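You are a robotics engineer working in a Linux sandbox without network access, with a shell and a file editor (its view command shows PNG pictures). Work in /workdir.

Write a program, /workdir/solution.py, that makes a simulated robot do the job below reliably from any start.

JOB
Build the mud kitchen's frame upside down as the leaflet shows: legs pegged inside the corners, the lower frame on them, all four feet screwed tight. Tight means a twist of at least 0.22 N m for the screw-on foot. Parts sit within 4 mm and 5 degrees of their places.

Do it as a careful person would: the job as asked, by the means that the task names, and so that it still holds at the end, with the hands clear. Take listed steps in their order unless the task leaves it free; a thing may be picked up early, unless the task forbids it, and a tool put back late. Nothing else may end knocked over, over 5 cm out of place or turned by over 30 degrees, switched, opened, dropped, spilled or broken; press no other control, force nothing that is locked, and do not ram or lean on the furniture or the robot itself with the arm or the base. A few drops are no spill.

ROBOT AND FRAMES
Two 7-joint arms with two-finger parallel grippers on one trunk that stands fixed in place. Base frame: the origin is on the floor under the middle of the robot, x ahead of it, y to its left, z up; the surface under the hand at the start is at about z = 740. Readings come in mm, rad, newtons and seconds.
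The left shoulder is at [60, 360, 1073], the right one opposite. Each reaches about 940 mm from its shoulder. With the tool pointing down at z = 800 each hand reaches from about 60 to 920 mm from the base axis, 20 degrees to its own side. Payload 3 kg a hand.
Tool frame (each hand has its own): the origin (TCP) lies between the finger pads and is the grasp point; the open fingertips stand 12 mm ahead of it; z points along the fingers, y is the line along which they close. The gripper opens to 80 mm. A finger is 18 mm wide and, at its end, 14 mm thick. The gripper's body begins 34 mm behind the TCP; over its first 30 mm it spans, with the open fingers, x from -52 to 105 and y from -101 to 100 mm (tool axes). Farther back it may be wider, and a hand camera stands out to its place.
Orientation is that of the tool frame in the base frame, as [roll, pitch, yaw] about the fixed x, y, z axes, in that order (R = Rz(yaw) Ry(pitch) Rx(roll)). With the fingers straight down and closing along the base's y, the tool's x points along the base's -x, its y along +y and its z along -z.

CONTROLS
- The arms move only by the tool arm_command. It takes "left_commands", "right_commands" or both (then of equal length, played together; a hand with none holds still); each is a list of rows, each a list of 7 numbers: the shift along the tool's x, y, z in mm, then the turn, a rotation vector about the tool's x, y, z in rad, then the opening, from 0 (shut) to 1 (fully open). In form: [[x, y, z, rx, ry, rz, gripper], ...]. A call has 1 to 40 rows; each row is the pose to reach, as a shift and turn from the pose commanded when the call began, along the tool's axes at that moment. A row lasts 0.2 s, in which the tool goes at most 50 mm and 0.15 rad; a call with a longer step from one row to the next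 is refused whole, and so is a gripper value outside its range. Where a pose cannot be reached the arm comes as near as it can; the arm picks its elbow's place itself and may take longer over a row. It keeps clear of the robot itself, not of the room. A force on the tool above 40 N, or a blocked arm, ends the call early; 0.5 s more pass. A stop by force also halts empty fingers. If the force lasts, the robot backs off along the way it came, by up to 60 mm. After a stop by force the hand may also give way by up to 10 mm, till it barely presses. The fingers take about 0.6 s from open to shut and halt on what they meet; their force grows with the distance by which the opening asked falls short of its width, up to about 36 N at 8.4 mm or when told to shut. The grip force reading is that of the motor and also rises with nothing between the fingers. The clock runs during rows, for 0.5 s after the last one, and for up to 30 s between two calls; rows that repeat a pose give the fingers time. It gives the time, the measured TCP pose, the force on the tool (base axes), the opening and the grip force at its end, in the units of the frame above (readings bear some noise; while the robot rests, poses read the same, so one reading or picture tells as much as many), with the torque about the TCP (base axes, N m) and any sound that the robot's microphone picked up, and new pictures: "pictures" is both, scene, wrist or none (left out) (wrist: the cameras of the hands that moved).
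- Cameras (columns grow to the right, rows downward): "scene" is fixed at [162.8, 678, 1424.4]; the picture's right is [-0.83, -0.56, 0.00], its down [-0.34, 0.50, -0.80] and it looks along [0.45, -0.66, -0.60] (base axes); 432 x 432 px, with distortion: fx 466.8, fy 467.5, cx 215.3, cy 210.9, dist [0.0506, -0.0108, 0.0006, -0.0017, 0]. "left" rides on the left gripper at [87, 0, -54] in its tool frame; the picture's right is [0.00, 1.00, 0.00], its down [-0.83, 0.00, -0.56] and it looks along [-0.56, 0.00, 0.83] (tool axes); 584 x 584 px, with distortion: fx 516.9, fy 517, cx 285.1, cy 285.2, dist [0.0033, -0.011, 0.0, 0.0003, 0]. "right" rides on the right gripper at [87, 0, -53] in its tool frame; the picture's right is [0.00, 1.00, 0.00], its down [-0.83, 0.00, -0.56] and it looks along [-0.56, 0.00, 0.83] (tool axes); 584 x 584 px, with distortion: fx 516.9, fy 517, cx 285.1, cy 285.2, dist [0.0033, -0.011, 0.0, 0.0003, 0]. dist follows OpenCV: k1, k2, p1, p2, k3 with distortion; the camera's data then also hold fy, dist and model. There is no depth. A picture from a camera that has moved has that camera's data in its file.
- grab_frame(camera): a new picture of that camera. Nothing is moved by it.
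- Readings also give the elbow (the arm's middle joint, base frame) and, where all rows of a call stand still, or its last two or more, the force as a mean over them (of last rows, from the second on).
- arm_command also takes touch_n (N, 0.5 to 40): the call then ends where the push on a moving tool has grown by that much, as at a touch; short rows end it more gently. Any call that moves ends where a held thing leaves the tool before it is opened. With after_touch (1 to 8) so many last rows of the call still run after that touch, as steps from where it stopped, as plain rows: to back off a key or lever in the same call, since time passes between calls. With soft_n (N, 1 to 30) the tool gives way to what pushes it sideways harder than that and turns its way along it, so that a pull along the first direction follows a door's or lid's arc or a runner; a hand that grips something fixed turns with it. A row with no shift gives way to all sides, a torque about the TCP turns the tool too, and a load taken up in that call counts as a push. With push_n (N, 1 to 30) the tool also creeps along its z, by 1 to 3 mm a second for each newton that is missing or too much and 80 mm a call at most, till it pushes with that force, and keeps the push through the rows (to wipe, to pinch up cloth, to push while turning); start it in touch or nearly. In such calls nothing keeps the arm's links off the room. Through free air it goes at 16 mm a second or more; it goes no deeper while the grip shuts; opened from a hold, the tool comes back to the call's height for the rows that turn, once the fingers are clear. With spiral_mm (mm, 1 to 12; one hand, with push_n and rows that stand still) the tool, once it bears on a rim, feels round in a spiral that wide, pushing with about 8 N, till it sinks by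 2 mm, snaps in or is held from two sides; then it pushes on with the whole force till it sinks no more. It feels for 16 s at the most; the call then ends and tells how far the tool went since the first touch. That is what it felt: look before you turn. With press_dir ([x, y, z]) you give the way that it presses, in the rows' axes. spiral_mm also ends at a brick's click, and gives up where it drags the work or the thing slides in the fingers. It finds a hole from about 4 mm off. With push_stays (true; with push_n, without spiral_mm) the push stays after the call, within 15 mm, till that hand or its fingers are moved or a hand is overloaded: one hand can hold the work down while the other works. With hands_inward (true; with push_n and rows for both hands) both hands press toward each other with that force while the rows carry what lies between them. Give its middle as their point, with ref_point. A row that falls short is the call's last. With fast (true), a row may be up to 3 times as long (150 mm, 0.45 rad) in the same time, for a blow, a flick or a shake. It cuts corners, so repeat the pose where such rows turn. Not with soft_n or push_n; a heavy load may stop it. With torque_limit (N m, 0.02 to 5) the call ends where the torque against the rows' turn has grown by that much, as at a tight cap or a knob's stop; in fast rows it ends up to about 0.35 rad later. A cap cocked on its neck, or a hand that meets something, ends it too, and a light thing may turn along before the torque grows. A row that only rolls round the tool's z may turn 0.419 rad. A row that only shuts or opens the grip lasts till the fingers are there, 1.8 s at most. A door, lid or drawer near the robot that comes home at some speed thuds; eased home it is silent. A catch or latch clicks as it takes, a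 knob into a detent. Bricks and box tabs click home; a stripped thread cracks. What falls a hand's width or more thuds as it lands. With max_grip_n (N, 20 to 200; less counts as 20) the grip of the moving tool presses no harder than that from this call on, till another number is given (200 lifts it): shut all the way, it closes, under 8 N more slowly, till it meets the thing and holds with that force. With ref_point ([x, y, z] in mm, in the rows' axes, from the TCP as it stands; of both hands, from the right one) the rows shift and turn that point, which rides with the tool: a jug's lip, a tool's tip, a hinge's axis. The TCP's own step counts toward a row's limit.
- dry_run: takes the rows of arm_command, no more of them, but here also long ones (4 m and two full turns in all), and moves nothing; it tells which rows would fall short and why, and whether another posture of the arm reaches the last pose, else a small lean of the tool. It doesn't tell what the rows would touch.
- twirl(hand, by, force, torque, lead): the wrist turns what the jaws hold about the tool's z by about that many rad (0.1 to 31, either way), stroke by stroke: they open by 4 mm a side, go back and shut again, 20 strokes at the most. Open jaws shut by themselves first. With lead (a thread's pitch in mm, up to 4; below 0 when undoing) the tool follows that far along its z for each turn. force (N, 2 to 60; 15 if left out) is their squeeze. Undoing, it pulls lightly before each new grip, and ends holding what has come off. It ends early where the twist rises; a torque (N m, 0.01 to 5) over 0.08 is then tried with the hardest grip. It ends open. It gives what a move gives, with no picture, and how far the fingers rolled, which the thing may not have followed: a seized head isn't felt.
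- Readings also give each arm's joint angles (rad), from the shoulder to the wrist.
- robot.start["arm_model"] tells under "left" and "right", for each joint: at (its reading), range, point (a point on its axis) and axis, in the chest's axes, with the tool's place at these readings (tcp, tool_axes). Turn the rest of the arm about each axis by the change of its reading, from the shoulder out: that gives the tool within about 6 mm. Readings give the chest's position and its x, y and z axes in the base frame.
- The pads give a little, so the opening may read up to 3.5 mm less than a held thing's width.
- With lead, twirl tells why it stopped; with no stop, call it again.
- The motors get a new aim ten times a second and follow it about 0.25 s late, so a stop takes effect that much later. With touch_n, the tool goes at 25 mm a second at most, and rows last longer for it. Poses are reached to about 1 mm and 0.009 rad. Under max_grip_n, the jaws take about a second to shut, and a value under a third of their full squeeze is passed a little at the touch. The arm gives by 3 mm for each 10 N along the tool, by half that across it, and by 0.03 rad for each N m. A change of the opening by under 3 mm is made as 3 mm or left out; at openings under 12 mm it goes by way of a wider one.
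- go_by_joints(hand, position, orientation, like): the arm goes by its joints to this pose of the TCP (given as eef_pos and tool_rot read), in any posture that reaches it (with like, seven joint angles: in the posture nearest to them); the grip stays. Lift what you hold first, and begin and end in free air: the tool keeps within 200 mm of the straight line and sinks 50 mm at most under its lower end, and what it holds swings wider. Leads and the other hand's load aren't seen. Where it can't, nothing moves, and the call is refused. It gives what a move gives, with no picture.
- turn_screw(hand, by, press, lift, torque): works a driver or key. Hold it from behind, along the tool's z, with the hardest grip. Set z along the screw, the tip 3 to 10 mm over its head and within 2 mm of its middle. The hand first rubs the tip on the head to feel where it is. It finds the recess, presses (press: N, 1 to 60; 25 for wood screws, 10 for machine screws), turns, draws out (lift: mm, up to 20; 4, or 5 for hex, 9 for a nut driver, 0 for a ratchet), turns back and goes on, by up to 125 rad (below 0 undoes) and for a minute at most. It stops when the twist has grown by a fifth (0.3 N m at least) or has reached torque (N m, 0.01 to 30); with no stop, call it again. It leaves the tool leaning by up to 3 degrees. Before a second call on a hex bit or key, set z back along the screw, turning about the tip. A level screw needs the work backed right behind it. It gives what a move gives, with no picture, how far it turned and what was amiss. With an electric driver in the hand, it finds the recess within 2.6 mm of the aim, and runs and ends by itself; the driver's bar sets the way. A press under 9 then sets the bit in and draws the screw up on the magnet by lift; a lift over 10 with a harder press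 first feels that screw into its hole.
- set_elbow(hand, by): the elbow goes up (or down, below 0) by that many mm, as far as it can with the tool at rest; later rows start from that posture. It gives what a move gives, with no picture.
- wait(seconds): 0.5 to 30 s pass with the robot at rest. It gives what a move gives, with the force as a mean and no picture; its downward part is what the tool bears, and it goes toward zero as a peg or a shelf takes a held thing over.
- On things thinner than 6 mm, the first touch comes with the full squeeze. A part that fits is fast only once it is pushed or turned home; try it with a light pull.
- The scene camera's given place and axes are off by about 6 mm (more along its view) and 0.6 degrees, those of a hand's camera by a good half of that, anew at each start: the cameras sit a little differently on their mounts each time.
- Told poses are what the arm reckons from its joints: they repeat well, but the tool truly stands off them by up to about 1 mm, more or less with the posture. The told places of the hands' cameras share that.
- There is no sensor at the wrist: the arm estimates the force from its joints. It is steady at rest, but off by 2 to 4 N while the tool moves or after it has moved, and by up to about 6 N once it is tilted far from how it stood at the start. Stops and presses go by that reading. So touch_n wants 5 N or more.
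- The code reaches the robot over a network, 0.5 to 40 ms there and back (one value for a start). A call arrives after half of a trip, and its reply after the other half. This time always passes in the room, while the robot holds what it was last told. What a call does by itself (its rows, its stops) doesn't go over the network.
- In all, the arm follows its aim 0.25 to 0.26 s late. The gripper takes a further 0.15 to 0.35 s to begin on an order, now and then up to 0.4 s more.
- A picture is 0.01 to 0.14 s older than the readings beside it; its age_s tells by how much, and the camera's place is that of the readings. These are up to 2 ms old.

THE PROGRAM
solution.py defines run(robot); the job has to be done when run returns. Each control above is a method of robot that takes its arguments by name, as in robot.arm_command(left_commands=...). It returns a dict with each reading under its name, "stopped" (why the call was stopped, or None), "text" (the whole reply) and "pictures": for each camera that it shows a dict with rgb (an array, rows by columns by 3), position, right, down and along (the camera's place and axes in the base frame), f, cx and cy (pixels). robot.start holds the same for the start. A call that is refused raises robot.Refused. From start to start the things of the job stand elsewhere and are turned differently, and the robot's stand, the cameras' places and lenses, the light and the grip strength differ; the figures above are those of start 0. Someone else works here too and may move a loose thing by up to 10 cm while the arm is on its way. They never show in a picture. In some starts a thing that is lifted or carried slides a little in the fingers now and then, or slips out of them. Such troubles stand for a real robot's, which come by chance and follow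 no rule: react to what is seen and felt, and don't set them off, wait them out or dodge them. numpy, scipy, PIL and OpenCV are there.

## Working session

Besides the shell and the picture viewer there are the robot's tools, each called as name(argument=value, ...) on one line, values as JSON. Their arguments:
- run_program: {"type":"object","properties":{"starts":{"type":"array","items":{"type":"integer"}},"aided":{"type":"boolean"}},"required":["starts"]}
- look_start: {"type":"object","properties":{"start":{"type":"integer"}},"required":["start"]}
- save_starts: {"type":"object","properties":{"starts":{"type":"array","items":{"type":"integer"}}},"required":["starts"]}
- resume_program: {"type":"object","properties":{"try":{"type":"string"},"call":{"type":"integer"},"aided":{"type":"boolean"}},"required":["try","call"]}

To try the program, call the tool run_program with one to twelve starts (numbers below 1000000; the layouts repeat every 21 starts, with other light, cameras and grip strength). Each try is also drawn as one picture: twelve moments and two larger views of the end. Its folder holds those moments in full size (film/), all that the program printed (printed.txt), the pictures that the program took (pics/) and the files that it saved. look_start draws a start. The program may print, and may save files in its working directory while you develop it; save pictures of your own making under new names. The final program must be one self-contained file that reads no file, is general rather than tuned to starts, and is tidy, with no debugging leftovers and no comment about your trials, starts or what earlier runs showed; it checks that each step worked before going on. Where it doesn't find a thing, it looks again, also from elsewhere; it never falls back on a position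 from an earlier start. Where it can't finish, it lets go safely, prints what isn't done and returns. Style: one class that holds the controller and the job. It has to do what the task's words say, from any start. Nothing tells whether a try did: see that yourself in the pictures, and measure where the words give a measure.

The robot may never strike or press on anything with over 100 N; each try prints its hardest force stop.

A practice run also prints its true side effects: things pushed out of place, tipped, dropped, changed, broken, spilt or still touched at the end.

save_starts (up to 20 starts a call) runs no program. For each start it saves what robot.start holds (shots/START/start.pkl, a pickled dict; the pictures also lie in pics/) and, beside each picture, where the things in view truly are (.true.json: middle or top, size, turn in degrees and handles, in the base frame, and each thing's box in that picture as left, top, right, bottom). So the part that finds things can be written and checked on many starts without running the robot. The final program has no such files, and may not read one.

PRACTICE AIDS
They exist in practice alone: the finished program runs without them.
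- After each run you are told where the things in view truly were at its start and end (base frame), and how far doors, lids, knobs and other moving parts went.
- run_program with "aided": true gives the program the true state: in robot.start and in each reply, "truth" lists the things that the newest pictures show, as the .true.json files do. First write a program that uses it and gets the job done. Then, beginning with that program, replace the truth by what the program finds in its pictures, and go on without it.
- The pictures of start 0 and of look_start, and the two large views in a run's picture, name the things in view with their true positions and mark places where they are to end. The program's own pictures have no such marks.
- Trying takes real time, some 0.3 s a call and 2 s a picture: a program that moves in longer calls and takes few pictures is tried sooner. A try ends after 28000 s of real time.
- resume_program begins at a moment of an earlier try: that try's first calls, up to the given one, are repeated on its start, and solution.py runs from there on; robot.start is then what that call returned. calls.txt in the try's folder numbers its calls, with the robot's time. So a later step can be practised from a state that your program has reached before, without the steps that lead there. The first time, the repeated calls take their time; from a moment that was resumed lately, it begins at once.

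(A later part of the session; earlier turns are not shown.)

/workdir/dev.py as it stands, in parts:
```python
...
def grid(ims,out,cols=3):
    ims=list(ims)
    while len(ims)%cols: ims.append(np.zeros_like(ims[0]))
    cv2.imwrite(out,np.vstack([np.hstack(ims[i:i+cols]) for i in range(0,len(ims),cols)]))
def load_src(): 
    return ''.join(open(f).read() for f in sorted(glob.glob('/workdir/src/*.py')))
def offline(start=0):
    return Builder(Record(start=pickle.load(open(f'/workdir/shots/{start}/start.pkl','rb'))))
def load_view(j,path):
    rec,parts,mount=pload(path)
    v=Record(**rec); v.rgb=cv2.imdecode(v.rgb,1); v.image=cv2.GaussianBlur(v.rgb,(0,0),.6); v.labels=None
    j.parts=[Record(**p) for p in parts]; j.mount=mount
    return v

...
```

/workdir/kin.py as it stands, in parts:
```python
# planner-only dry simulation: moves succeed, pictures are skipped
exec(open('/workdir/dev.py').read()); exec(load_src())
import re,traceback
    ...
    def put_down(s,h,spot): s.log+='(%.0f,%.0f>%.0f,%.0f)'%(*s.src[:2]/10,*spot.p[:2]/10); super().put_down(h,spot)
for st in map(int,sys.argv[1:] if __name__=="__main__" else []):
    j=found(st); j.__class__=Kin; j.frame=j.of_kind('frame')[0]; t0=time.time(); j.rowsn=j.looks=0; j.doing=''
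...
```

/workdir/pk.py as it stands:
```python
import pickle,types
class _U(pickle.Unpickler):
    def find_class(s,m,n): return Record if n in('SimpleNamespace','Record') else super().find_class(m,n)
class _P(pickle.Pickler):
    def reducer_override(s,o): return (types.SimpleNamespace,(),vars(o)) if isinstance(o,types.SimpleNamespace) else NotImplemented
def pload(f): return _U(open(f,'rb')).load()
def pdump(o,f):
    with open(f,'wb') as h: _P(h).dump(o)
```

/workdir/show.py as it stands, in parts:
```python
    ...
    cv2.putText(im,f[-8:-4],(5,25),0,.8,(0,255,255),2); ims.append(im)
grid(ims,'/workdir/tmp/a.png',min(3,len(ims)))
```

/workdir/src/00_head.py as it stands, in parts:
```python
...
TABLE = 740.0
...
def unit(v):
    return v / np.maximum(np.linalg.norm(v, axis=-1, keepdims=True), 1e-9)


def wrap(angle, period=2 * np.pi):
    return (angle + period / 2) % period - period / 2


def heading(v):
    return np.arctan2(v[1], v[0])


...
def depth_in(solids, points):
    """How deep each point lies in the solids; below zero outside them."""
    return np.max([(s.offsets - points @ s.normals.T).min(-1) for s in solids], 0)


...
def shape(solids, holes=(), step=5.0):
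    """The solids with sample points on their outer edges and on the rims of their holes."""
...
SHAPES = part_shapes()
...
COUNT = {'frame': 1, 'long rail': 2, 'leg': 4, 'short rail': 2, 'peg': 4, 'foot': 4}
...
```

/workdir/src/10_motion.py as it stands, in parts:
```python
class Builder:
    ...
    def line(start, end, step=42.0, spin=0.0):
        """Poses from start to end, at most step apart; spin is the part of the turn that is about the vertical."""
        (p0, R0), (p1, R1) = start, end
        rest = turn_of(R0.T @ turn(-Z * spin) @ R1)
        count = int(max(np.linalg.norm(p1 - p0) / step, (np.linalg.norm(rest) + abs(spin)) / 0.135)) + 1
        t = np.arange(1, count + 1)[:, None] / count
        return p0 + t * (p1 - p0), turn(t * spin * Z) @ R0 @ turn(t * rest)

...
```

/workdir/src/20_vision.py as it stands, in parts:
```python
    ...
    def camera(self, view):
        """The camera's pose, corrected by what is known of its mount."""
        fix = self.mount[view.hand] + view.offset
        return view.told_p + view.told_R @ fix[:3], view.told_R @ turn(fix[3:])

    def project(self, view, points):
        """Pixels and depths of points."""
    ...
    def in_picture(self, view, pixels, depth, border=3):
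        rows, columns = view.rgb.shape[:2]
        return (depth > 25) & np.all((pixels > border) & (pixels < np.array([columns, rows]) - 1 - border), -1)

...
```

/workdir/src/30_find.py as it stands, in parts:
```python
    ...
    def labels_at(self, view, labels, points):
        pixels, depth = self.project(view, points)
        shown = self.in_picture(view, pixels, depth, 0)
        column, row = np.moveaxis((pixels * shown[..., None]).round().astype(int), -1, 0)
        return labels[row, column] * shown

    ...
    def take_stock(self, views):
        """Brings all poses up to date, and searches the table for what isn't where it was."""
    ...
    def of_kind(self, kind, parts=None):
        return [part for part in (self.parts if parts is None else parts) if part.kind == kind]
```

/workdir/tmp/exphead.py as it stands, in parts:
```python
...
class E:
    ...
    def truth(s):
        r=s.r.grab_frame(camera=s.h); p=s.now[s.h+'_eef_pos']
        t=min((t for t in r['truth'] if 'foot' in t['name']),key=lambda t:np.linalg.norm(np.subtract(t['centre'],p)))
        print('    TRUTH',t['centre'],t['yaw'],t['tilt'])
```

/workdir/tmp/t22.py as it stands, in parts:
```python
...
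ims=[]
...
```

```bash
cd /workdir; for s in 42 43 44 45 46 47 48 49 50 51 52 53; do echo "== $s"; grep -E "^DROP|^STATE|SETBACK" runs/029_start$s/log.txt | cut -c1-150; grep LOOSE runs/029_start$s/log.txt | tail -16 | grep -v "1\.  *\] q" ; python3 - <<E
import pickle,os,glob
exec(open('/workdir/pk.py').read())
f='/workdir/runs/029_start$s/truth.pkl'
if os.path.exists(f):
    t=pickle.load(open(f,'rb'))
    for k,v in t.items():
        if v.get('tilt',0)>3: print('   T',k,v.get('centre'),v.get('yaw'),v.get('tilt'))
E
done
```

```text
== 42
DROP peg [569.86 133.14 819.95] [ 0.09 -0.    1.  ]
DROP foot [ 525.4  -211.49  890.89] [ 0.8  -0.46  0.39]
DROP short rail [513.44  98.36 817.71] [-0.01  0.81  0.59]
DROP leg [ 476.74 -448.88  873.83] [-0.17 -0.01  0.99]
STATE 90
STATE 189
   LOOSE foot [ 486.55 -231.36  740.25] up [0. 0. 1.] q0.93
   LOOSE foot [675.34 393.64 740.22] up [0. 0. 1.] q0.97
   LOOSE foot [784.35 143.81 740.16] up [-0.  0.  1.] q0.97
   LOOSE long rail [ 594.84 -589.06  749.82] up [-0.  0.  1.] q0.71
   LOOSE long rail [638.44 278.37 749.19] up [-0.  0.  1.] q0.87
   LOOSE leg [ 780.1 -467.9  740.1] up [-0. -0.  1.] q0.71
   LOOSE leg [696.7   98.42 739.95] up [0. 0. 1.] q0.82
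   LOOSE leg [544.   367.73 740.03] up [-0. -0.  1.] q0.87
   LOOSE short rail [ 581.38 -675.51  749.36] up [ 0. -0.  1.] q0.76
   LOOSE peg [ 499.63 -327.45  750.58] up [0. 0. 1.] q0.69
   LOOSE foot [674.83 393.91 740.38] up [0. 0. 1.] q0.89
   LOOSE foot [784.21 144.3  740.27] up [-0.  0.  1.] q0.87
   LOOSE peg [ 430.23 -401.66  750.86] up [ 0. -0.  1.] q0.70
   LOOSE peg [595.93  95.94 750.68] up [-0.  0.  1.] q0.51
   LOOSE foot [ 697.11 -475.91  740.06] up [-0. -0.  1.] q0.51
   LOOSE peg [471.57  86.44 750.61] up [-0. -0.  1.] q0.46
   T red locking peg [596.0, 82.0, 749.0] 1.0 82
== 43
DROP peg [ 660.02 -319.93  933.86] [ 0.52 -0.01  0.85]
DROP foot [582.54 -84.56 930.18] [-0.95  0.25  0.21]
DROP short rail [ 592.63 -232.57  855.73] [-0.    0.79  0.61]
DROP leg [728.77  73.96 868.75] [-0.  0.  1.]
STATE 88
STATE 187
   LOOSE foot [641.63 254.21 740.13] up [ 0. -0.  1.] q0.94
   LOOSE foot [688.5  346.06 740.1 ] up [ 0. -0.  1.] q0.94
   LOOSE long rail [ 699.64 -444.81  748.97] up [-0. -0.  1.] q0.87
   LOOSE long rail [943.62 415.49 748.75] up [ 0. -0.  1.] q0.92
   LOOSE leg [716.72 277.3  740.22] up [ 0. -0.  1.] q0.94
   LOOSE leg [ 782.92 -270.95  740.06] up [-0. -0.  1.] q0.89
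   LOOSE leg [ 757.5  -197.32  740.  ] up [ 0. -0.  1.] q0.81
   LOOSE short rail [843.35 170.48 748.77] up [-0.  0.  1.] q0.91
   LOOSE peg [584.11 264.33 750.55] up [-0. -0.  1.] q0.81
   LOOSE peg [575.38 390.7  750.75] up [ 0. -0.  1.] q0.82
   LOOSE foot [ 835.88 -191.03  739.98] up [-0.  0.  1.] q0.90
   LOOSE foot [641.85 254.48 740.19] up [-0. -0.  1.] q0.93
   LOOSE foot [688.6  346.38 740.24] up [-0. -0.  1.] q0.93
   LOOSE leg [ 683.42 -214.36  754.92] up [ 0.  1. -0.] q0.48
   LOOSE peg [ 546.54 -231.8   750.77] up [0. 0. 1.] q0.83
   LOOSE peg [ 673.42 -169.06  750.89] up [0. 0. 1.] q0.80
   T red locking peg [582.0, 250.0, 751.0] -20.0 90
   T short lower rail [595.0, -174.0, 755.0] -22.0 90
== 44
DROP peg [ 681.51 -269.2   911.83] [0.06 0.   1.  ]
DROP foot [ 581.65 -163.56  899.39] [-0.45  0.81  0.38]
SETBACK the short rail sits badly in the fingers
   LOOSE long rail [ 644.12 -478.59  748.73] up [0. 0. 1.] q0.95
   LOOSE long rail [671.12 522.2  748.94] up [0. 0. 1.] q0.95
   LOOSE leg [781.17 315.44 740.04] up [ 0. -0.  1.] q0.96
   LOOSE leg [654.85 365.3  739.97] up [ 0. -0.  1.] q0.94
   LOOSE leg [ 521.   -136.34  740.  ] up [-0.  0.  1.] q0.86
   LOOSE leg [ 462.21 -108.88  740.02] up [0. 0. 1.] q0.87
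   LOOSE short rail [544.21 437.77 748.95] up [ 0. -0.  1.] q0.93
   LOOSE short rail [ 594.85 -344.29  748.71] up [0. 0. 1.] q0.96
   LOOSE peg [524.53 324.76 750.79] up [0. 0. 1.] q0.84
   LOOSE peg [459.74 319.28 750.77] up [0. 0. 1.] q0.86
   LOOSE foot [600.02 282.77 740.2 ] up [0. 0. 1.] q0.92
   LOOSE foot [722.06 404.26 740.15] up [ 0. -0.  1.] q0.96
   LOOSE foot [ 800.96 -114.99  740.17] up [-0. -0.  1.] q0.96
   LOOSE foot [ 610.57 -157.97  740.22] up [ 0. -0.  1.] q0.95
   LOOSE peg [ 601.33 -257.86  750.68] up [0. 0. 1.] q0.84
   LOOSE peg [ 451.04 -272.47  750.74] up [ 0. -0.  1.] q0.82
== 45
DROP peg [439.78 205.77 927.96] [0.01 0.01 1.  ]
DROP foot [ 741.82 -630.39  912.34] [-0.45 -0.8   0.39]
DROP short rail [551.94 291.32 811.1 ] [0. 0. 1.]
DROP leg [ 566.21 -515.66  842.  ] [0.   0.01 1.  ]
STATE 122
STATE 155
   LOOSE long rail [ 690.36 -644.75  749.03] up [0. 0. 1.] q0.87
   LOOSE leg [ 676.03 -411.89  739.95] up [0. 0. 1.] q0.86
   LOOSE leg [804.22 163.61 739.94] up [-0. -0.  1.] q0.89
   LOOSE leg [942.14 192.   739.84] up [-0. -0.  1.] q0.83
   LOOSE peg [ 456.95 -429.19  750.7 ] up [0. 0. 1.] q0.72
   LOOSE peg [513.55 201.31 750.91] up [0. 0. 1.] q0.74
   LOOSE peg [ 550.51 -383.4   750.71] up [ 0. -0.  1.] q0.70
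   LOOSE foot [715.67 172.61 740.09] up [-0. -0.  1.] q0.84
   LOOSE foot [813.77 262.25 740.08] up [-0.  0.  1.] q0.84
   LOOSE foot [ 889.73 -349.86  740.21] up [-0.  0.  1.] q0.94
   LOOSE short rail [ 608.93 -464.32  748.72] up [ 0. -0.  1.] q0.81
   LOOSE long rail [623.64 326.77 748.87] up [-0.  0.  1.] q0.86
   LOOSE leg [ 565.6  -516.36  740.  ] up [-0.  0.  1.] q0.85
   LOOSE short rail [548.27 288.71 749.09] up [0. 0. 1.] q0.82
   LOOSE peg [439.89 202.49 750.66] up [0. 0. 1.] q0.70
   LOOSE foot [1129.63 -276.67  740.  ] up [-0.  0.  1.] q0.82
   T red locking peg [519.0, 189.0, 751.0] 2.0 90
   T screw-on foot [1127.0, -276.0, 750.0] 110.0 180
== 46
DROP peg [ 472.91 -244.73  860.91] [-0.37 -0.    0.93]
DROP foot [513.68 144.32 859.28] [ 0. -0.  1.]
DROP short rail [ 555.65 -282.71  863.17] [ 0. -0.  1.]
DROP leg [ 836.64 -113.44  916.85] [0.32 0.   0.95]
STATE 90
STATE 189
   LOOSE foot [ 725.86 -248.7   740.07] up [-0. -0.  1.] q0.96
   LOOSE foot [520.21 116.91 740.17] up [ 0. -0.  1.] q0.94
   LOOSE long rail [ 602.8  -512.1   748.21] up [-0. -0.  1.] q0.82
   LOOSE long rail [649.62 466.28 749.21] up [0. 0. 1.] q0.89
   LOOSE leg [ 725.49 -319.63  739.99] up [0. 0. 1.] q0.89
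   LOOSE leg [526.84 366.01 740.2 ] up [0. 0. 1.] q0.86
   LOOSE leg [530.29 509.04 740.07] up [ 0. -0.  1.] q0.90
   LOOSE short rail [697.03 173.06 749.53] up [-0.  0.  1.] q0.90
   LOOSE peg [504.31 289.24 751.19] up [0. 0. 1.] q0.79
   LOOSE peg [435.33 244.03 751.09] up [0. 0. 1.] q0.80
   LOOSE foot [ 623.84 -274.25  740.26] up [-0. -0.  1.] q0.86
   LOOSE foot [494.99 195.17 740.54] up [0. 0. 1.] q0.87
   LOOSE foot [ 725.96 -247.81  740.06] up [ 0. -0.  1.] q0.84
   LOOSE foot [519.38 122.66 740.27] up [-0. -0.  1.] q0.61
   LOOSE peg [ 471.4  -250.44  750.69] up [0. 0. 1.] q0.65
   LOOSE peg [ 500.41 -258.78  750.66] up [0. 0. 1.] q0.49
   T red locking peg [504.0, 274.0, 751.0] -16.0 90
   T short lower rail [548.0, -301.0, 762.0] -41.0 11
== 47
DROP peg [ 489.39 -302.56  916.62] [0.42 0.   0.91]
DROP foot [673.41 329.23 821.43] [ 0. -0.  1.]
DROP long rail [733.49 379.72 876.17] [ 0.01 -0.96  0.27]
DROP leg [782.46  88.22 850.66] [0. 0. 1.]
STATE 88
STATE 187
   LOOSE foot [720.22 311.8  740.12] up [-0. -0.  1.] q0.96
   LOOSE long rail [ 611.57 -444.99  749.1 ] up [0. 0. 1.] q0.91
   LOOSE leg [ 693.1  -302.18  739.95] up [ 0. -0.  1.] q0.88
   LOOSE leg [ 821.96 -304.47  740.2 ] up [ 0. -0.  1.] q0.93
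   LOOSE short rail [ 562.76 -377.93  749.06] up [ 0. -0.  1.] q0.88
   LOOSE short rail [539.64 385.12 749.19] up [ 0. -0.  1.] q0.88
   LOOSE peg [ 552.97 -290.21  750.72] up [0. 0. 1.] q0.78
   LOOSE peg [545.46 279.74 751.09] up [0. 0. 1.] q0.80
   LOOSE peg [459.56 306.88 750.96] up [0. 0. 1.] q0.79
   LOOSE foot [ 818.63 -154.73  740.4 ] up [-0.  0.  1.] q0.94
   LOOSE foot [855.4  274.07 740.46] up [-0.  0.  1.] q0.95
   LOOSE long rail [729.9  326.8  749.26] up [-0. -0.  1.] q0.89
   LOOSE leg [813.57  30.22 754.85] up [ 1. -0. -0.] q0.92
   LOOSE foot [752.67 172.83 756.94] up [-0.  1. -0.] q0.85
   LOOSE foot [838.14 -95.61 756.91] up [-0.  1. -0.] q0.47
   LOOSE leg [871.13  56.94 754.87] up [ 1. -0. -0.] q0.93
   T red locking peg [546.0, 275.0, 751.0] -34.0 90
== 48
DROP peg [467.57 334.91 833.13] [-0.41  0.    0.91]
DROP foot [ 684.38 -230.02  804.  ] [ 0.   -0.01  1.  ]
DROP long rail [ 861.17 -341.28  898.35] [0.01 0.99 0.1 ]
DROP leg [970.55 270.85 866.19] [-0.38  0.    0.93]
STATE 90
STATE 189
   LOOSE foot [762.99 303.   740.04] up [-0. -0.  1.] q0.96
   LOOSE long rail [708.34 525.81 748.43] up [ 0. -0.  1.] q0.86
   LOOSE leg [690.12 348.87 739.73] up [-0.  0.  1.] q0.86
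   LOOSE leg [ 889.48 -160.7   740.06] up [-0.  0.  1.] q0.90
   LOOSE short rail [597.32 418.66 748.58] up [-0.  0.  1.] q0.80
   LOOSE short rail [ 607.36 -339.95  749.2 ] up [-0. -0.  1.] q0.88
   LOOSE peg [ 529.45 -247.5   751.05] up [0. 0. 1.] q0.80
   LOOSE peg [570.11 352.11 750.7 ] up [-0. -0.  1.] q0.78
   LOOSE foot [858.55  41.21 740.07] up [-0.  0.  1.] q0.91
   LOOSE foot [838.03 369.38 740.23] up [-0. -0.  1.] q0.91
   LOOSE foot [762.99 302.64 740.07] up [-0. -0.  1.] q0.96
   LOOSE long rail [ 800.9  -394.55  748.94] up [ 0. -0. -1.] q0.88
   LOOSE leg [952.27 331.76 754.66] up [-0.  1. -0.] q0.84
   LOOSE leg [ 663.91 -413.53  755.39] up [ 1. -0.  0.] q0.86
   LOOSE peg [ 651.58 -262.45  750.94] up [ 0. -0.  1.] q0.76
   LOOSE foot [ 656.72 -210.26  740.19] up [-0. -0.  1.] q0.90
   T red locking peg [569.0, 338.0, 751.0] -25.0 90
   T long lower rail [806.0, -372.0, 831.0] -50.0 95
== 49
DROP peg [ 657.99 -284.27  814.11] [ 0. -0.  1.]
DROP foot [788.96 407.33 868.04] [-0.26  0.96  0.05]
DROP long rail [ 534.5  -459.85  827.77] [ 0.   -0.81  0.59]
DROP leg [606.49 366.97 886.84] [-0.17 -0.01  0.99]
STATE 90
STATE 123
   LOOSE long rail [608.1  566.14 749.12] up [-0.  0.  1.] q0.68
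   LOOSE leg [656.28 292.02 739.86] up [ 0. -0.  1.] q0.75
   LOOSE leg [ 746.69 -134.65  740.  ] up [ 0. -0.  1.] q0.83
   LOOSE leg [ 609.88 -161.04  739.94] up [-0. -0.  1.] q0.85
   LOOSE short rail [ 587.07 -342.69  748.89] up [-0.  0.  1.] q0.81
   LOOSE short rail [515.97 449.43 749.09] up [0. 0. 1.] q0.68
   LOOSE peg [ 442.5  -266.68  750.72] up [ 0. -0.  1.] q0.76
   LOOSE peg [442.1  308.9  750.62] up [-0. -0.  1.] q0.68
   LOOSE peg [393.21 323.76 750.64] up [-0. -0.  1.] q0.64
   LOOSE foot [ 850.57 -178.5   740.14] up [-0.  0.  1.] q0.87
   LOOSE foot [ 458.94 -141.94  740.02] up [ 0. -0.  1.] q0.79
   LOOSE foot [698.48 349.94 739.98] up [ 0. -0.  1.] q0.85
   LOOSE long rail [ 522.49 -443.29  755.07] up [-0.  1. -0.] q0.72
   LOOSE leg [606.01 366.72 739.98] up [0. 0. 1.] q0.71
   LOOSE peg [ 658.1  -283.14  750.69] up [0. 0. 1.] q0.68
   LOOSE foot [763.23 300.07 756.88] up [ 0.  1. -0.] q0.69
   T red locking peg [441.0, 294.0, 751.0] -21.0 90
   T long lower rail [523.0, -443.0, 755.0] 26.0 90
== 50
DROP peg [474.03 219.21 869.54] [ 0.01 -0.    1.  ]
DROP foot [ 779.67 -256.69  918.64] [ 0.24 -0.87  0.43]
SETBACK a peg isn't where it was
DROP leg [616.37 303.38 863.73] [-0.  0.  1.]
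STATE 81
STATE 180
   LOOSE peg [ 467.01 -285.28  750.91] up [ 0. -0.  1.] q0.79
   LOOSE long rail [ 682.69 -431.96  749.37] up [0. 0. 1.] q0.91
   LOOSE long rail [674.42 461.46 748.29] up [0. 0. 1.] q0.84
   LOOSE leg [ 760.05 -336.53  739.92] up [-0.  0.  1.] q0.89
   LOOSE leg [772.7  344.08 739.67] up [-0.  0.  1.] q0.84
   LOOSE leg [ 630.55 -283.53  740.2 ] up [-0.  0.  1.] q0.87
   LOOSE short rail [ 554.68 -367.99  749.6 ] up [0. 0. 1.] q0.87
   LOOSE short rail [545.94 378.65 748.62] up [-0.  0.  1.] q0.80
   LOOSE foot [ 654.5  -534.41  740.31] up [ 0. -0.  1.] q0.93
   LOOSE foot [769.01 269.84 739.87] up [-0. -0.  1.] q0.91
   LOOSE foot [819.5   -5.86 740.01] up [-0.  0.  1.] q0.92
   LOOSE peg [ 572.46 -251.82  751.11] up [ 0. -0.  1.] q0.78
   LOOSE peg [ 466.54 -285.41  751.42] up [0. 0. 1.] q0.73
   LOOSE leg [615.67 302.75 739.83] up [ 0. -0.  1.] q0.85
   LOOSE peg [442.9  283.89 750.49] up [ 0. -0.  1.] q0.76
   LOOSE foot [ 758.72 -241.47  756.94] up [-0.  1.  0.] q0.85
   T red locking peg [549.0, 4.0, 11.0] 59.0 90
== 51
DROP peg [ 523.15 -367.48  892.34] [-0.12 -0.    0.99]
DROP foot [ 678.94 -173.91  930.03] [ 0.64 -0.64  0.43]
DROP short rail [ 522.1  -421.76  921.39] [ 0.02 -0.9   0.43]
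DROP leg [847.34 295.82 910.98] [-0.01 -0.08  1.  ]
STATE 88
STATE 187
   LOOSE foot [403.71 166.1  740.07] up [0. 0. 1.] q0.91
   LOOSE foot [764.73 258.57 740.1 ] up [-0. -0.  1.] q0.95
   LOOSE long rail [687.05 389.6  748.34] up [-0.  0.  1.] q0.90
   LOOSE long rail [ 705.17 -438.75  748.84] up [0. 0. 1.] q0.74
   LOOSE leg [626.85 248.69 739.77] up [-0.  0.  1.] q0.83
   LOOSE leg [ 616.89 -524.25  739.97] up [-0. -0.  1.] q0.86
   LOOSE leg [728.85   1.54 739.79] up [-0.  0.  1.] q0.83
   LOOSE short rail [537.   501.39 748.75] up [-0.  0.  1.] q0.87
   LOOSE peg [ 410.55 -263.53  750.81] up [0. 0. 1.] q0.73
   LOOSE peg [427.92 326.17 750.65] up [ 0. -0.  1.] q0.75
   LOOSE peg [489.69 275.55 750.46] up [-0.  0.  1.] q0.76
   LOOSE foot [ 406.86 -141.33  740.1 ] up [0. 0. 1.] q0.87
   LOOSE foot [403.87 165.54 740.14] up [0. 0. 1.] q0.82
   LOOSE foot [764.83 258.07 740.12] up [-0. -0.  1.] q0.87
   LOOSE leg [869.15 266.5  754.43] up [ 0.  1. -0.] q0.89
   LOOSE short rail [ 479.39 -435.73  749.02] up [0. 0. 1.] q0.80
   T red locking peg [489.0, 261.0, 751.0] -15.0 90
   T screw-on foot [654.0, -154.0, 814.0] 57.0 131
== 52
DROP peg [359.96 129.64 849.02] [0.07 0.   1.  ]
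DROP foot [ 877.95 -527.96  878.73] [0.66 0.67 0.33]
DROP long rail [ 611.34 -664.19  905.14] [0.   0.94 0.34]
DROP leg [551.66 446.98 918.88] [0.   0.01 1.  ]
STATE 90
STATE 189
   LOOSE foot [586.51 119.11 739.99] up [-0. -0.  1.] q0.92
   LOOSE long rail [720.86 295.91 748.35] up [ 0. -0.  1.] q0.83
   LOOSE leg [703.56  66.65 739.99] up [ 0. -0.  1.] q0.88
   LOOSE leg [ 765.82 -348.12  740.28] up [ 0. -0.  1.] q0.91
   LOOSE leg [ 743.28 -146.97  739.97] up [-0. -0.  1.] q0.88
   LOOSE short rail [ 512.74 -520.56  749.09] up [-0.  0.  1.] q0.92
   LOOSE short rail [516.61 277.38 748.34] up [0. 0. 1.] q0.91
   LOOSE peg [ 595.22 -418.58  750.71] up [ 0. -0.  1.] q0.78
   LOOSE peg [ 407.83 -430.82  750.77] up [ 0. -0.  1.] q0.75
   LOOSE peg [494.52 187.16 750.66] up [-0.  0.  1.] q0.77
   LOOSE foot [ 774.02 -290.62  740.26] up [ 0. -0.  1.] q0.91
   LOOSE foot [417.32  15.54 740.09] up [ 0. -0.  1.] q0.90
   LOOSE foot [586.63 118.82 739.93] up [ 0. -0.  1.] q0.90
   LOOSE long rail [ 601.95 -655.18  755.08] up [0. 1. 0.] q0.85
   LOOSE leg [550.9  446.71 739.91] up [-0.  0.  1.] q0.91
   LOOSE foot [ 757.68 -672.47  756.91] up [0. 1. 0.] q0.64
   T red locking peg [497.0, 174.0, 751.0] -2.0 90
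   T long lower rail [603.0, -654.0, 755.0] 145.0 90
== 53
DROP peg [ 447.76 -405.51  827.11] [ 0.42 -0.    0.91]
DROP foot [ 701.9  -505.75  842.79] [-0.  0.  1.]
DROP long rail [512.73 438.82 890.83] [-0.01  0.81  0.58]
DROP leg [832.22  77.85 884.05] [ 0.27 -0.    0.96]
STATE 88
STATE 121
   LOOSE long rail [ 533.46 -506.3   749.09] up [ 0. -0.  1.] q0.83
   LOOSE leg [ 708.52 -306.02  739.87] up [-0. -0.  1.] q0.88
   LOOSE leg [565.05 191.7  740.  ] up [ 0. -0.  1.] q0.81
   LOOSE leg [817.11 -50.75 739.98] up [0. 0. 1.] q0.78
   LOOSE short rail [ 612.5  -439.37  749.01] up [-0. -0.  1.] q0.75
   LOOSE short rail [833.18 218.83 748.4 ] up [ 0. -0.  1.] q0.86
   LOOSE peg [501.8  290.92 750.56] up [-0. -0.  1.] q0.79
   LOOSE peg [ 483.49 -375.27  750.74] up [ 0. -0.  1.] q0.76
   LOOSE peg [431.95 217.04 750.64] up [-0.  0.  1.] q0.76
   LOOSE foot [660.78 176.84 740.06] up [-0. -0.  1.] q0.88
   LOOSE foot [ 763.54 -302.54  740.14] up [-0.  0.  1.] q0.85
   LOOSE foot [678.75 485.65 740.06] up [-0. -0.  1.] q0.91
   LOOSE long rail [529.7  421.11 754.47] up [0. 1. 0.] q0.86
   LOOSE leg [797.5  130.41 754.81] up [-0.  1. -0.] q0.87
   LOOSE peg [ 461.18 -331.79  750.64] up [0. 0. 1.] q0.77
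   LOOSE foot [ 729.04 -474.4   740.02] up [-0.  0.  1.] q0.66
   T red locking peg [507.0, 278.0, 751.0] 6.0 90
```

```bash
cd /workdir; cat > tmp/crop.py <<'E'
# crop.py run:x,y,z[:half] ...  -> crops of the last survey's views round a point
import sys
exec(open('/workdir/dev.py').read()); exec(load_src())
J=offline(0); rows=[]
for a in sys.argv[1:]:
    r,xyz,*h=a.split(':'); P=np.array(xyz.split(','),float); h=float(h[0]) if h else 35
    fs=sorted(glob.glob(glob.glob(f'/workdir/runs/0{r}')[0]+'/v*.pkl'))[-(int(a.split(':')[3]) if a.count(':')>2 else 16):]; ims=[]
    for f in fs:
        v=load_view(J,f); px,d=J.project(v,P)
        if J.in_picture(v,px,d,15):
            s=h*517/d; M=np.array([[s/80,0,px[0]-s],[0,s/80,px[1]-s]])
            im=cv2.warpAffine(v.rgb[:,:,::-1],M,(160,160),flags=cv2.INTER_CUBIC|cv2.WARP_INVERSE_MAP); cv2.putText(im,f[-8:-4],(2,12),0,.4,(0,255,255),1); ims.append(im)
    rows+= (ims+[np.zeros((160,160,3),np.uint8)]*8)[:8]
grid(rows,'/workdir/tmp/a.png',8)
E
python3 tmp/crop.py 29_start45:1127,-276,750 29_start45:889,-350,750 29_start49:763,300,757 29_start50:758,-241,757 29_start52:757,-672,757 29_start47:752,172,757 29_start47:838,-95,757
```

```text
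(no output)
```

View /workdir/tmp/a.png

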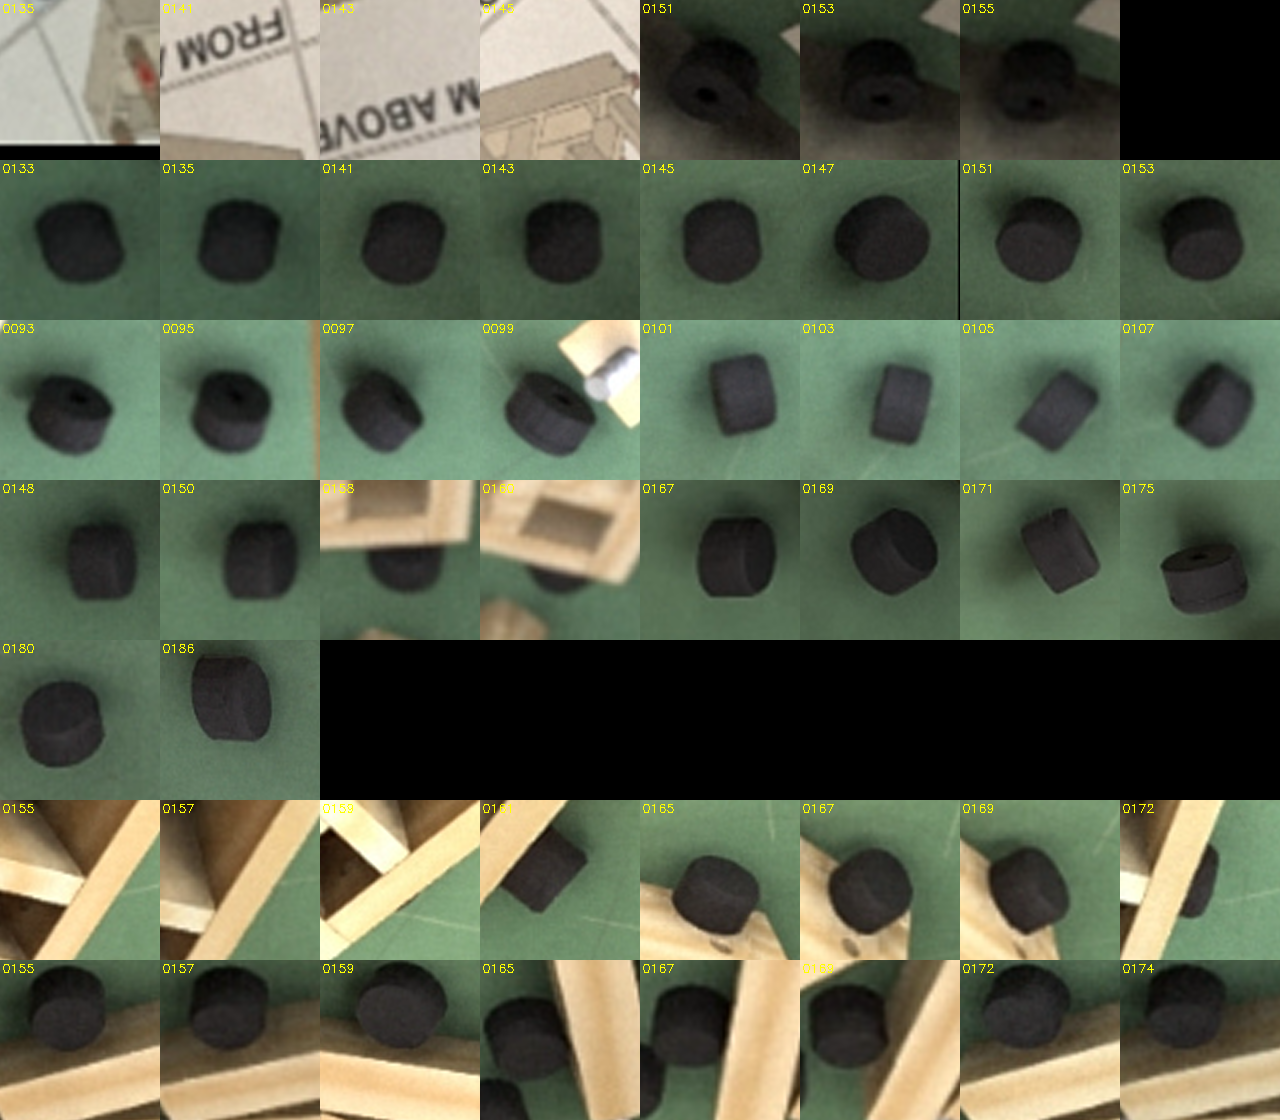

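```bash
cd /workdir; cat > tmp/tr.py <<'E'
import sys
exec(open('/workdir/dev.py').read()); exec(load_src())
def truths(run,n=16,upto=None):
    T=[]
    fs=[f for f in sorted(glob.glob(glob.glob(f'/workdir/runs/0{run}')[0]+'/v*.pkl')) if upto is None or int(f[-8:-4])<=upto]
    for f in fs[-n:]:
        for t in pload(f)[0]['truth'] or []:
            if 'centre' in t and not any(u['name']==t['name'] and np.linalg.norm(np.subtract(u['centre'],t['centre']))<8 for u in T): T.append(t)
    return T
if __name__=='__main__':
  for r in sys.argv[1:]:
    print(r)
    for t in truths(r):
        tilt=t.get('tilt',0); z=t['centre'][2]
        if ('peg' in t['name'] and (abs(tilt-90)>2 or abs(z-751)>2)) or ('peg' not in t['name'] and tilt>2) or ('foot' in t['name'] and abs(z-750)>2): print('   ',t['name'],t['centre'],t.get('yaw'),tilt)
E
python3 tmp/tr.py 29_start{42,43,44,45,46,47,48,49,50,51,52,53} 28_start36 28_start37; python3 -c "
exec(open('/workdir/dev.py').read()); exec(load_src())
print(pload('/workdir/runs/029_start42/v0189.pkl')[0]['truth'][:3]); j=offline(0); print(j.arms['left']['range'],j.arms['right']['range'])"
```

```text
29_start42
    red locking peg [474.0, 73.0, 749.0] -80.0 82
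    pine leg [684.0, -528.0, 767.0] -158.0 83
    red locking peg [596.0, 82.0, 749.0] 1.0 82
    short lower rail [519.0, 46.0, 755.0] -163.0 9
    screw-on foot [218.0, -278.0, 10.0] -169.0 0
29_start43
    pine leg [658.0, -10.0, 788.0] -47.0 76
    short lower rail [595.0, -174.0, 755.0] -22.0 90
    screw-on foot [652.0, -119.0, 816.0] 100.0 0
29_start44
    red locking peg [607.0, -246.0, 783.0] -159.0 90
    screw-on foot [609.0, -159.0, 783.0] 178.0 0
    screw-on foot [749.0, -350.0, 750.0] -32.0 180
29_start45
    screw-on foot [1127.0, -276.0, 750.0] 110.0 180
29_start46
    pine leg [766.0, -106.0, 809.0] 1.0 57
    short lower rail [548.0, -301.0, 762.0] -41.0 11
29_start47
29_start48
29_start49
    long lower rail [523.0, -443.0, 755.0] 26.0 90
    screw-on foot [772.0, 302.0, 757.0] 106.0 85
29_start50
    red locking peg [549.0, 4.0, 11.0] 59.0 90
    screw-on foot [760.0, -230.0, 757.0] -175.0 85
29_start51
    pine leg [960.0, 225.0, 755.0] 66.0 90
    red locking peg [556.0, -432.0, 758.0] -134.0 100
    screw-on foot [654.0, -154.0, 814.0] 57.0 131
29_start52
    red locking peg [672.0, 241.0, 11.0] -141.0 90
    long lower rail [603.0, -654.0, 755.0] 145.0 90
    screw-on foot [755.0, -679.0, 757.0] -120.0 85
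29_start53
28_start36
    pine leg [663.0, 291.0, 755.0] -159.0 90
28_start37
    red locking peg [503.0, 89.0, 780.0] 166.0 92
    red locking peg [477.0, -242.0, 780.0] 166.0 92
    red locking peg [653.0, -257.0, 780.0] 4.0 92
    red locking peg [680.0, 74.0, 780.0] 4.0 92
    long lower rail [538.0, 320.0, 755.0] -2.0 90Traceback (most recent call last):
  File "<string>", line 3, in <module>
    print(pload('/workdir/runs/029_start42/v0189.pkl')[0]['truth'][:3]); j=offline(0); print(j.arms['left']['range'],j.arms['right']['range'])
          ~~~~~^^^^^^^^^^^^^^^^^^^^^^^^^^^^^^^^^^^^^^^
  File "<string>", line 6, in pload
FileNotFoundError: [Errno 2] No such file or directory: '/workdir/runs/029_start42/v0189.pkl'
```

```bash
cd /workdir; python3 -c "
exec(open('/workdir/dev.py').read()); exec(load_src())
j=offline(0); print(j.arms['left']['range'],j.arms['right']['range'])
for r in 47,48,53:
  f=sorted(glob.glob(f'/workdir/runs/029_start{r}/v*.pkl'))[-3]
  print([(t['name'],t.get('centre'),t.get('tilt')) for t in pload(f)[0]['truth']])
"; python3 tmp/crop.py 29_start47:900,40,757:170 29_start48:800,-390,757:200  29_start53:797,200,757:170 29_start42:684,-528,767:150 29_start43:658,-10,788:170 29_start46:766,-106,809:170 29_start46:548,-301,762:150 29_start42:519,46,755:150
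```

```text
[[-2.86234, 2.86234], [-1.72788, 1.72788], [-2.86234, 2.86234], [0.10472, 3.03687], [-2.86234, 2.86234], [-0.57596, 3.12414], [-3.64774, 2.07694]] [[-2.86234, 2.86234], [-1.72788, 1.72788], [-2.86234, 2.86234], [0.10472, 3.03687], [-2.86234, 2.86234], [-0.57596, 3.12414], [-3.64774, 2.07694]]
[]
[]
[]
```

View /workdir/tmp/a.png

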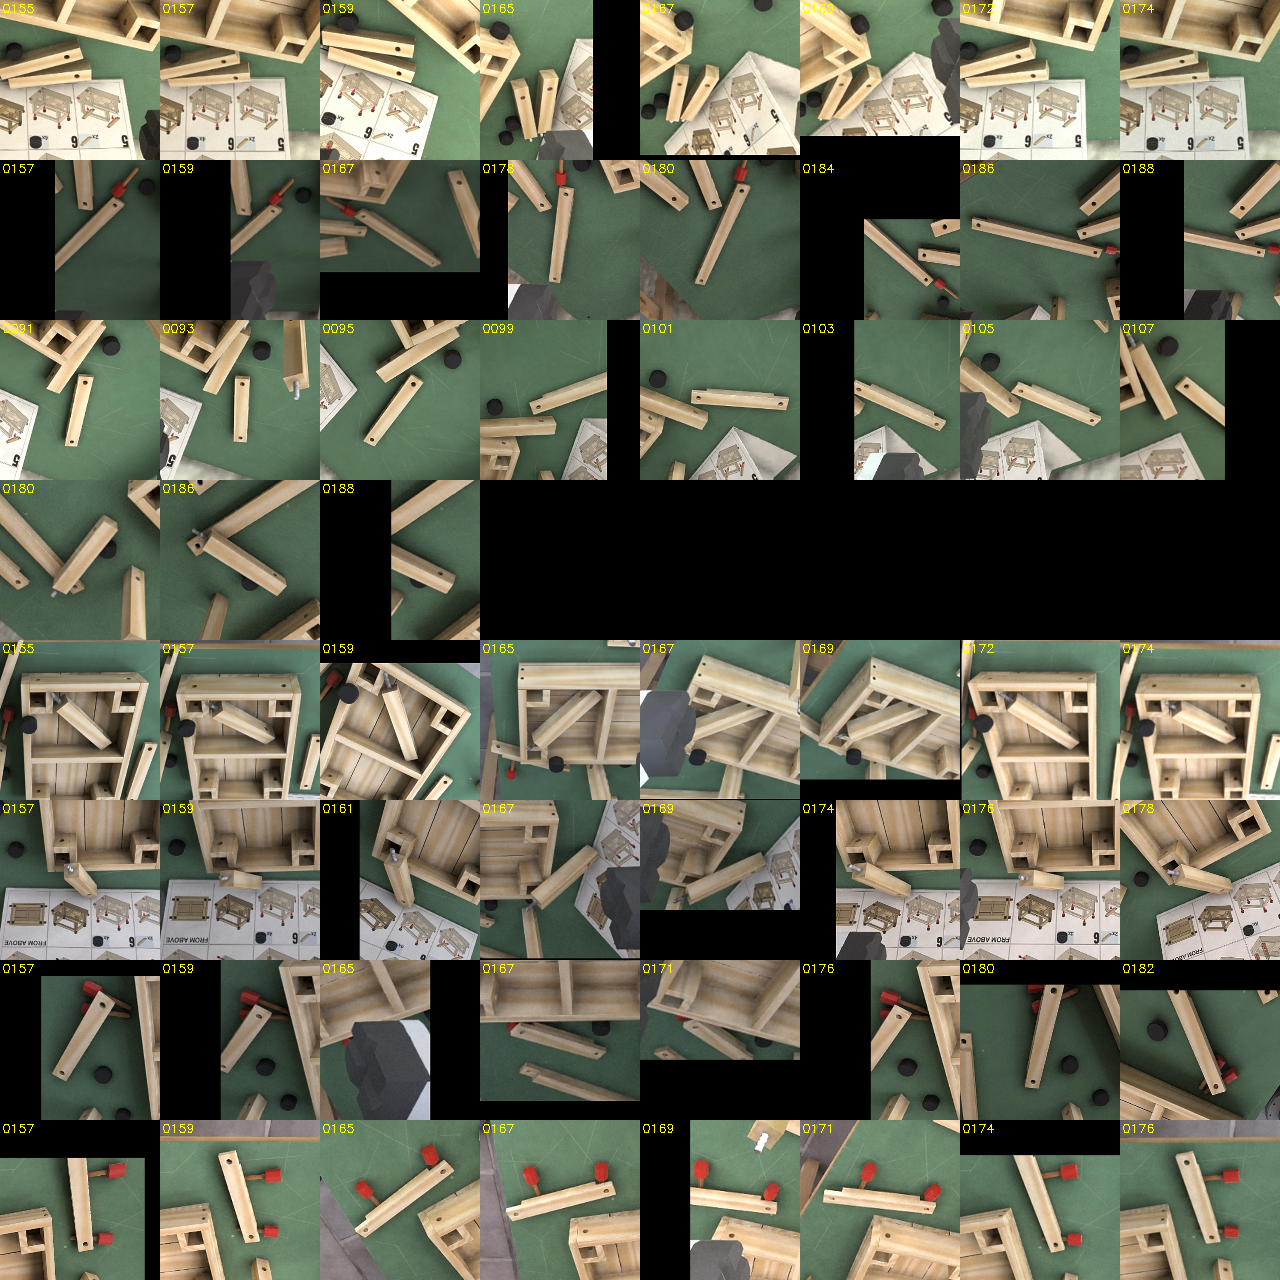

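```bash
cd /workdir; cp -r src bak/src_029; python3 -c "import cv2;print(cv2.__version__, hasattr(cv2,'createLineSegmentDetector'))"; cat > tmp/stray.py <<'E'
exec(open('/workdir/dev.py').read()); exec(load_src())
def case(run,first=True,n=16):
    d=glob.glob(f'/workdir/runs/0{run}')[0]
    st=sorted(glob.glob(d+'/s0*.pkl'))
    j=offline(0)
    s=[pload(f) for f in st]
    return j,d,st,s
def load_case(run,idx=0,n=16):
    d=glob.glob(f'/workdir/runs/0{run}')[0]
    f=sorted(glob.glob(d+'/s0*.pkl'))[idx] if isinstance(idx,int) else d+f'/s{idx}.pkl'
    j=offline(0); S=pload(f); c=S['calls']
    fs=[g for g in sorted(glob.glob(d+'/v*.pkl')) if int(g[-8:-4])>c]
    views=[load_view(j,g) for g in fs]
    views=[v for v in views if v.hands[v.hand][0][2]>1150][:n]
    vars(j).update(S)
    for h,p in j.held.items():
        if p is not None: j.parts.remove(p); j.held[h]=None
    return j,views
E
cat > tmp/p1.py <<'E'
exec(open('/workdir/tmp/stray.py').read())
def straight_edges(self, views, known):
    charts, fans = [], []
    for view in views:
        ends = cv2.createLineSegmentDetector().detect(cv2.cvtColor(view.rgb, cv2.COLOR_RGB2GRAY))[0].reshape(-1, 2, 2)
        chart = np.full(view.rgb.shape[:2], 9, np.float32)
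        ends=ends[np.argsort(np.linalg.norm(ends[:,1]-ends[:,0],axis=1))]
        for a, b in ends:
            cv2.line(chart, a.round().astype(int), b.round().astype(int), float(heading(b - a) % np.pi), 3)
        ends = ends[np.linalg.norm(ends[:, 1] - ends[:, 0], axis=1) > 40]
        eye, R = self.camera(view)
        rays = np.concatenate([(ends - view.lens[2:]) / view.lens[:2], np.ones_like(ends[..., :1])], -1) @ R.T
        charts.append(chart); fans.append((eye, rays))
    edges = []
    for (eye, rays), (other_eye, other_rays) in itertools.permutations(fans, 2):
        normals = unit(np.cross(other_rays[:, 0], other_rays[:, 1]))
        ends = eye + rays * ((normals @ (other_eye - eye))[:, None, None] / (rays @ normals.T).transpose(2,0,1))[..., None]
        seen=unit(ends.mean(2)-other_eye); u=unit(other_rays)
        between=(np.cross(u[:,None,0],seen)*np.cross(seen,u[:,None,1])).sum(-1)>0
        ends=ends[between]
        length = np.linalg.norm(ends[:, 1] - ends[:, 0], axis=1)
        edges.append(ends[(length>50)&(length < 340) & (ends[..., 2].min(1) > TABLE + 7) & (ends[..., 2].max(1) < TABLE + 230)])
    edges=np.concatenate(edges); n0=len(edges)
    middle=edges.mean(1)
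    free=depth_in([self.table_top],middle)>0
    for part in known: free&=depth_in(SHAPES[part.kind].solids,(middle-part.p)@part.R)<-5
    edges=edges[free]
    pts=edges[:,:1]+(edges[:,1:]-edges[:,:1])*np.linspace(.1,.9,7)[:,None]
    score=votes(self,views,charts,pts,unit(edges[:,1:]-edges[:,:1])).sum(1)*np.linalg.norm(edges[:,1]-edges[:,0],axis=1)**.5
    print(n0,len(edges))
    out=[]
    for i in np.argsort(-score)[:400]:
        e=edges[i]
        if all(np.linalg.norm(np.cross(e-o[0],unit(o[1]-o[0])),axis=1).max()>8 for o,_ in out): out.append((e,score[i]))
    return out[:10],charts
def votes(self,views,charts,points,tangents):
    total=0
    for view,chart in zip(views,charts):
        along=self.project(view,points+tangents)[0]-self.project(view,points)[0]
        seen=self.labels_at(view,chart+1,points)-1
        total=total+((np.abs(wrap(seen-np.arctan2(along[...,1],along[...,0]),np.pi))<.08)&(seen>=0)&(seen<4))
    return total
if __name__=='__main__':
  for r in sys.argv[1:]:
    j,views=load_case(r); t=time.time()
    j.take_stock(views); print(r,len(views),'stock %.1f'%(time.time()-t),[k for k,c in COUNT.items() if len(j.of_kind(k))<c]); t=time.time()
    out,_=straight_edges(j,views,j.parts); print('%.1f'%(time.time()-t))
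    for e,s in out: print('  ',e.round().ravel(),round(s))
E
python3 tmp/p1.py 29_start42 29_start43 29_start46
```

```text
4.12.0 True
29_start42 16 stock 22.8 ['leg', 'short rail', 'foot']
11927 9281
1.3
   [ 854.  115.  757.  856. -223.  757.] 1213
   [859. 125. 748. 860. -65. 747.] 1075
   [ 851.  113.  761.  851. -221.  764.] 1060
   [ 845. -338.  789.  793.  -69.  795.] 976
   [ 854. -165.  767.  852.   40.  770.] 903
   [ 851. -366.  780.  805. -124.  788.] 880
   [ 846.   57.  775.  848. -268.  773.] 865
   [ 865. -167.  753.  865.   45.  754.] 844
   [ 796. -132.  809.  821. -297.  816.] 738
   [ 844. -163.  781.  843.   37.  782.] 721
29_start43 16 stock 22.7 ['short rail', 'foot']
13751 10205
1.5
   [623. -65. 817. 744.  47. 775.] 873
   [722.  70. 779. 599. -45. 819.] 763
   [722. 102. 815. 916. 101. 812.] 724
   [926. 108. 809. 704. 102. 819.] 715
   [991. 286. 754. 974. 105. 757.] 714
   [ 815. -375.  771.  577. -487.  764.] 713
   [995. 282. 749. 979.  97. 750.] 708
   [ 767. -121.  783.  766.   62.  783.] 703
   [983. 264. 768. 965.  21. 766.] 703
   [778.  30. 755. 901.  31. 754.] 701
29_start46 16 stock 23.1 ['leg', 'peg']
12941 9950
1.1
   [848. 128. 750. 843. -63. 749.] 1077
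   [849. 127. 757. 841. -65. 760.] 998
   [840. 151. 768. 835. -46. 767.] 885
   [838. 120. 779. 841. -65. 759.] 791
   [749. -92. 794. 745.  69. 795.] 736
   [ 836. -285.  750.  958. -289.  961.] 733
   [841. 128. 759. 834. -60. 760.] 727
   [ 724. -134.  855.  853.  -92.  766.] 700
   [ 842. -103.  757.  836. -297.  756.] 696
   [ 836. -114.  764.  834. -297.  757.] 690
```

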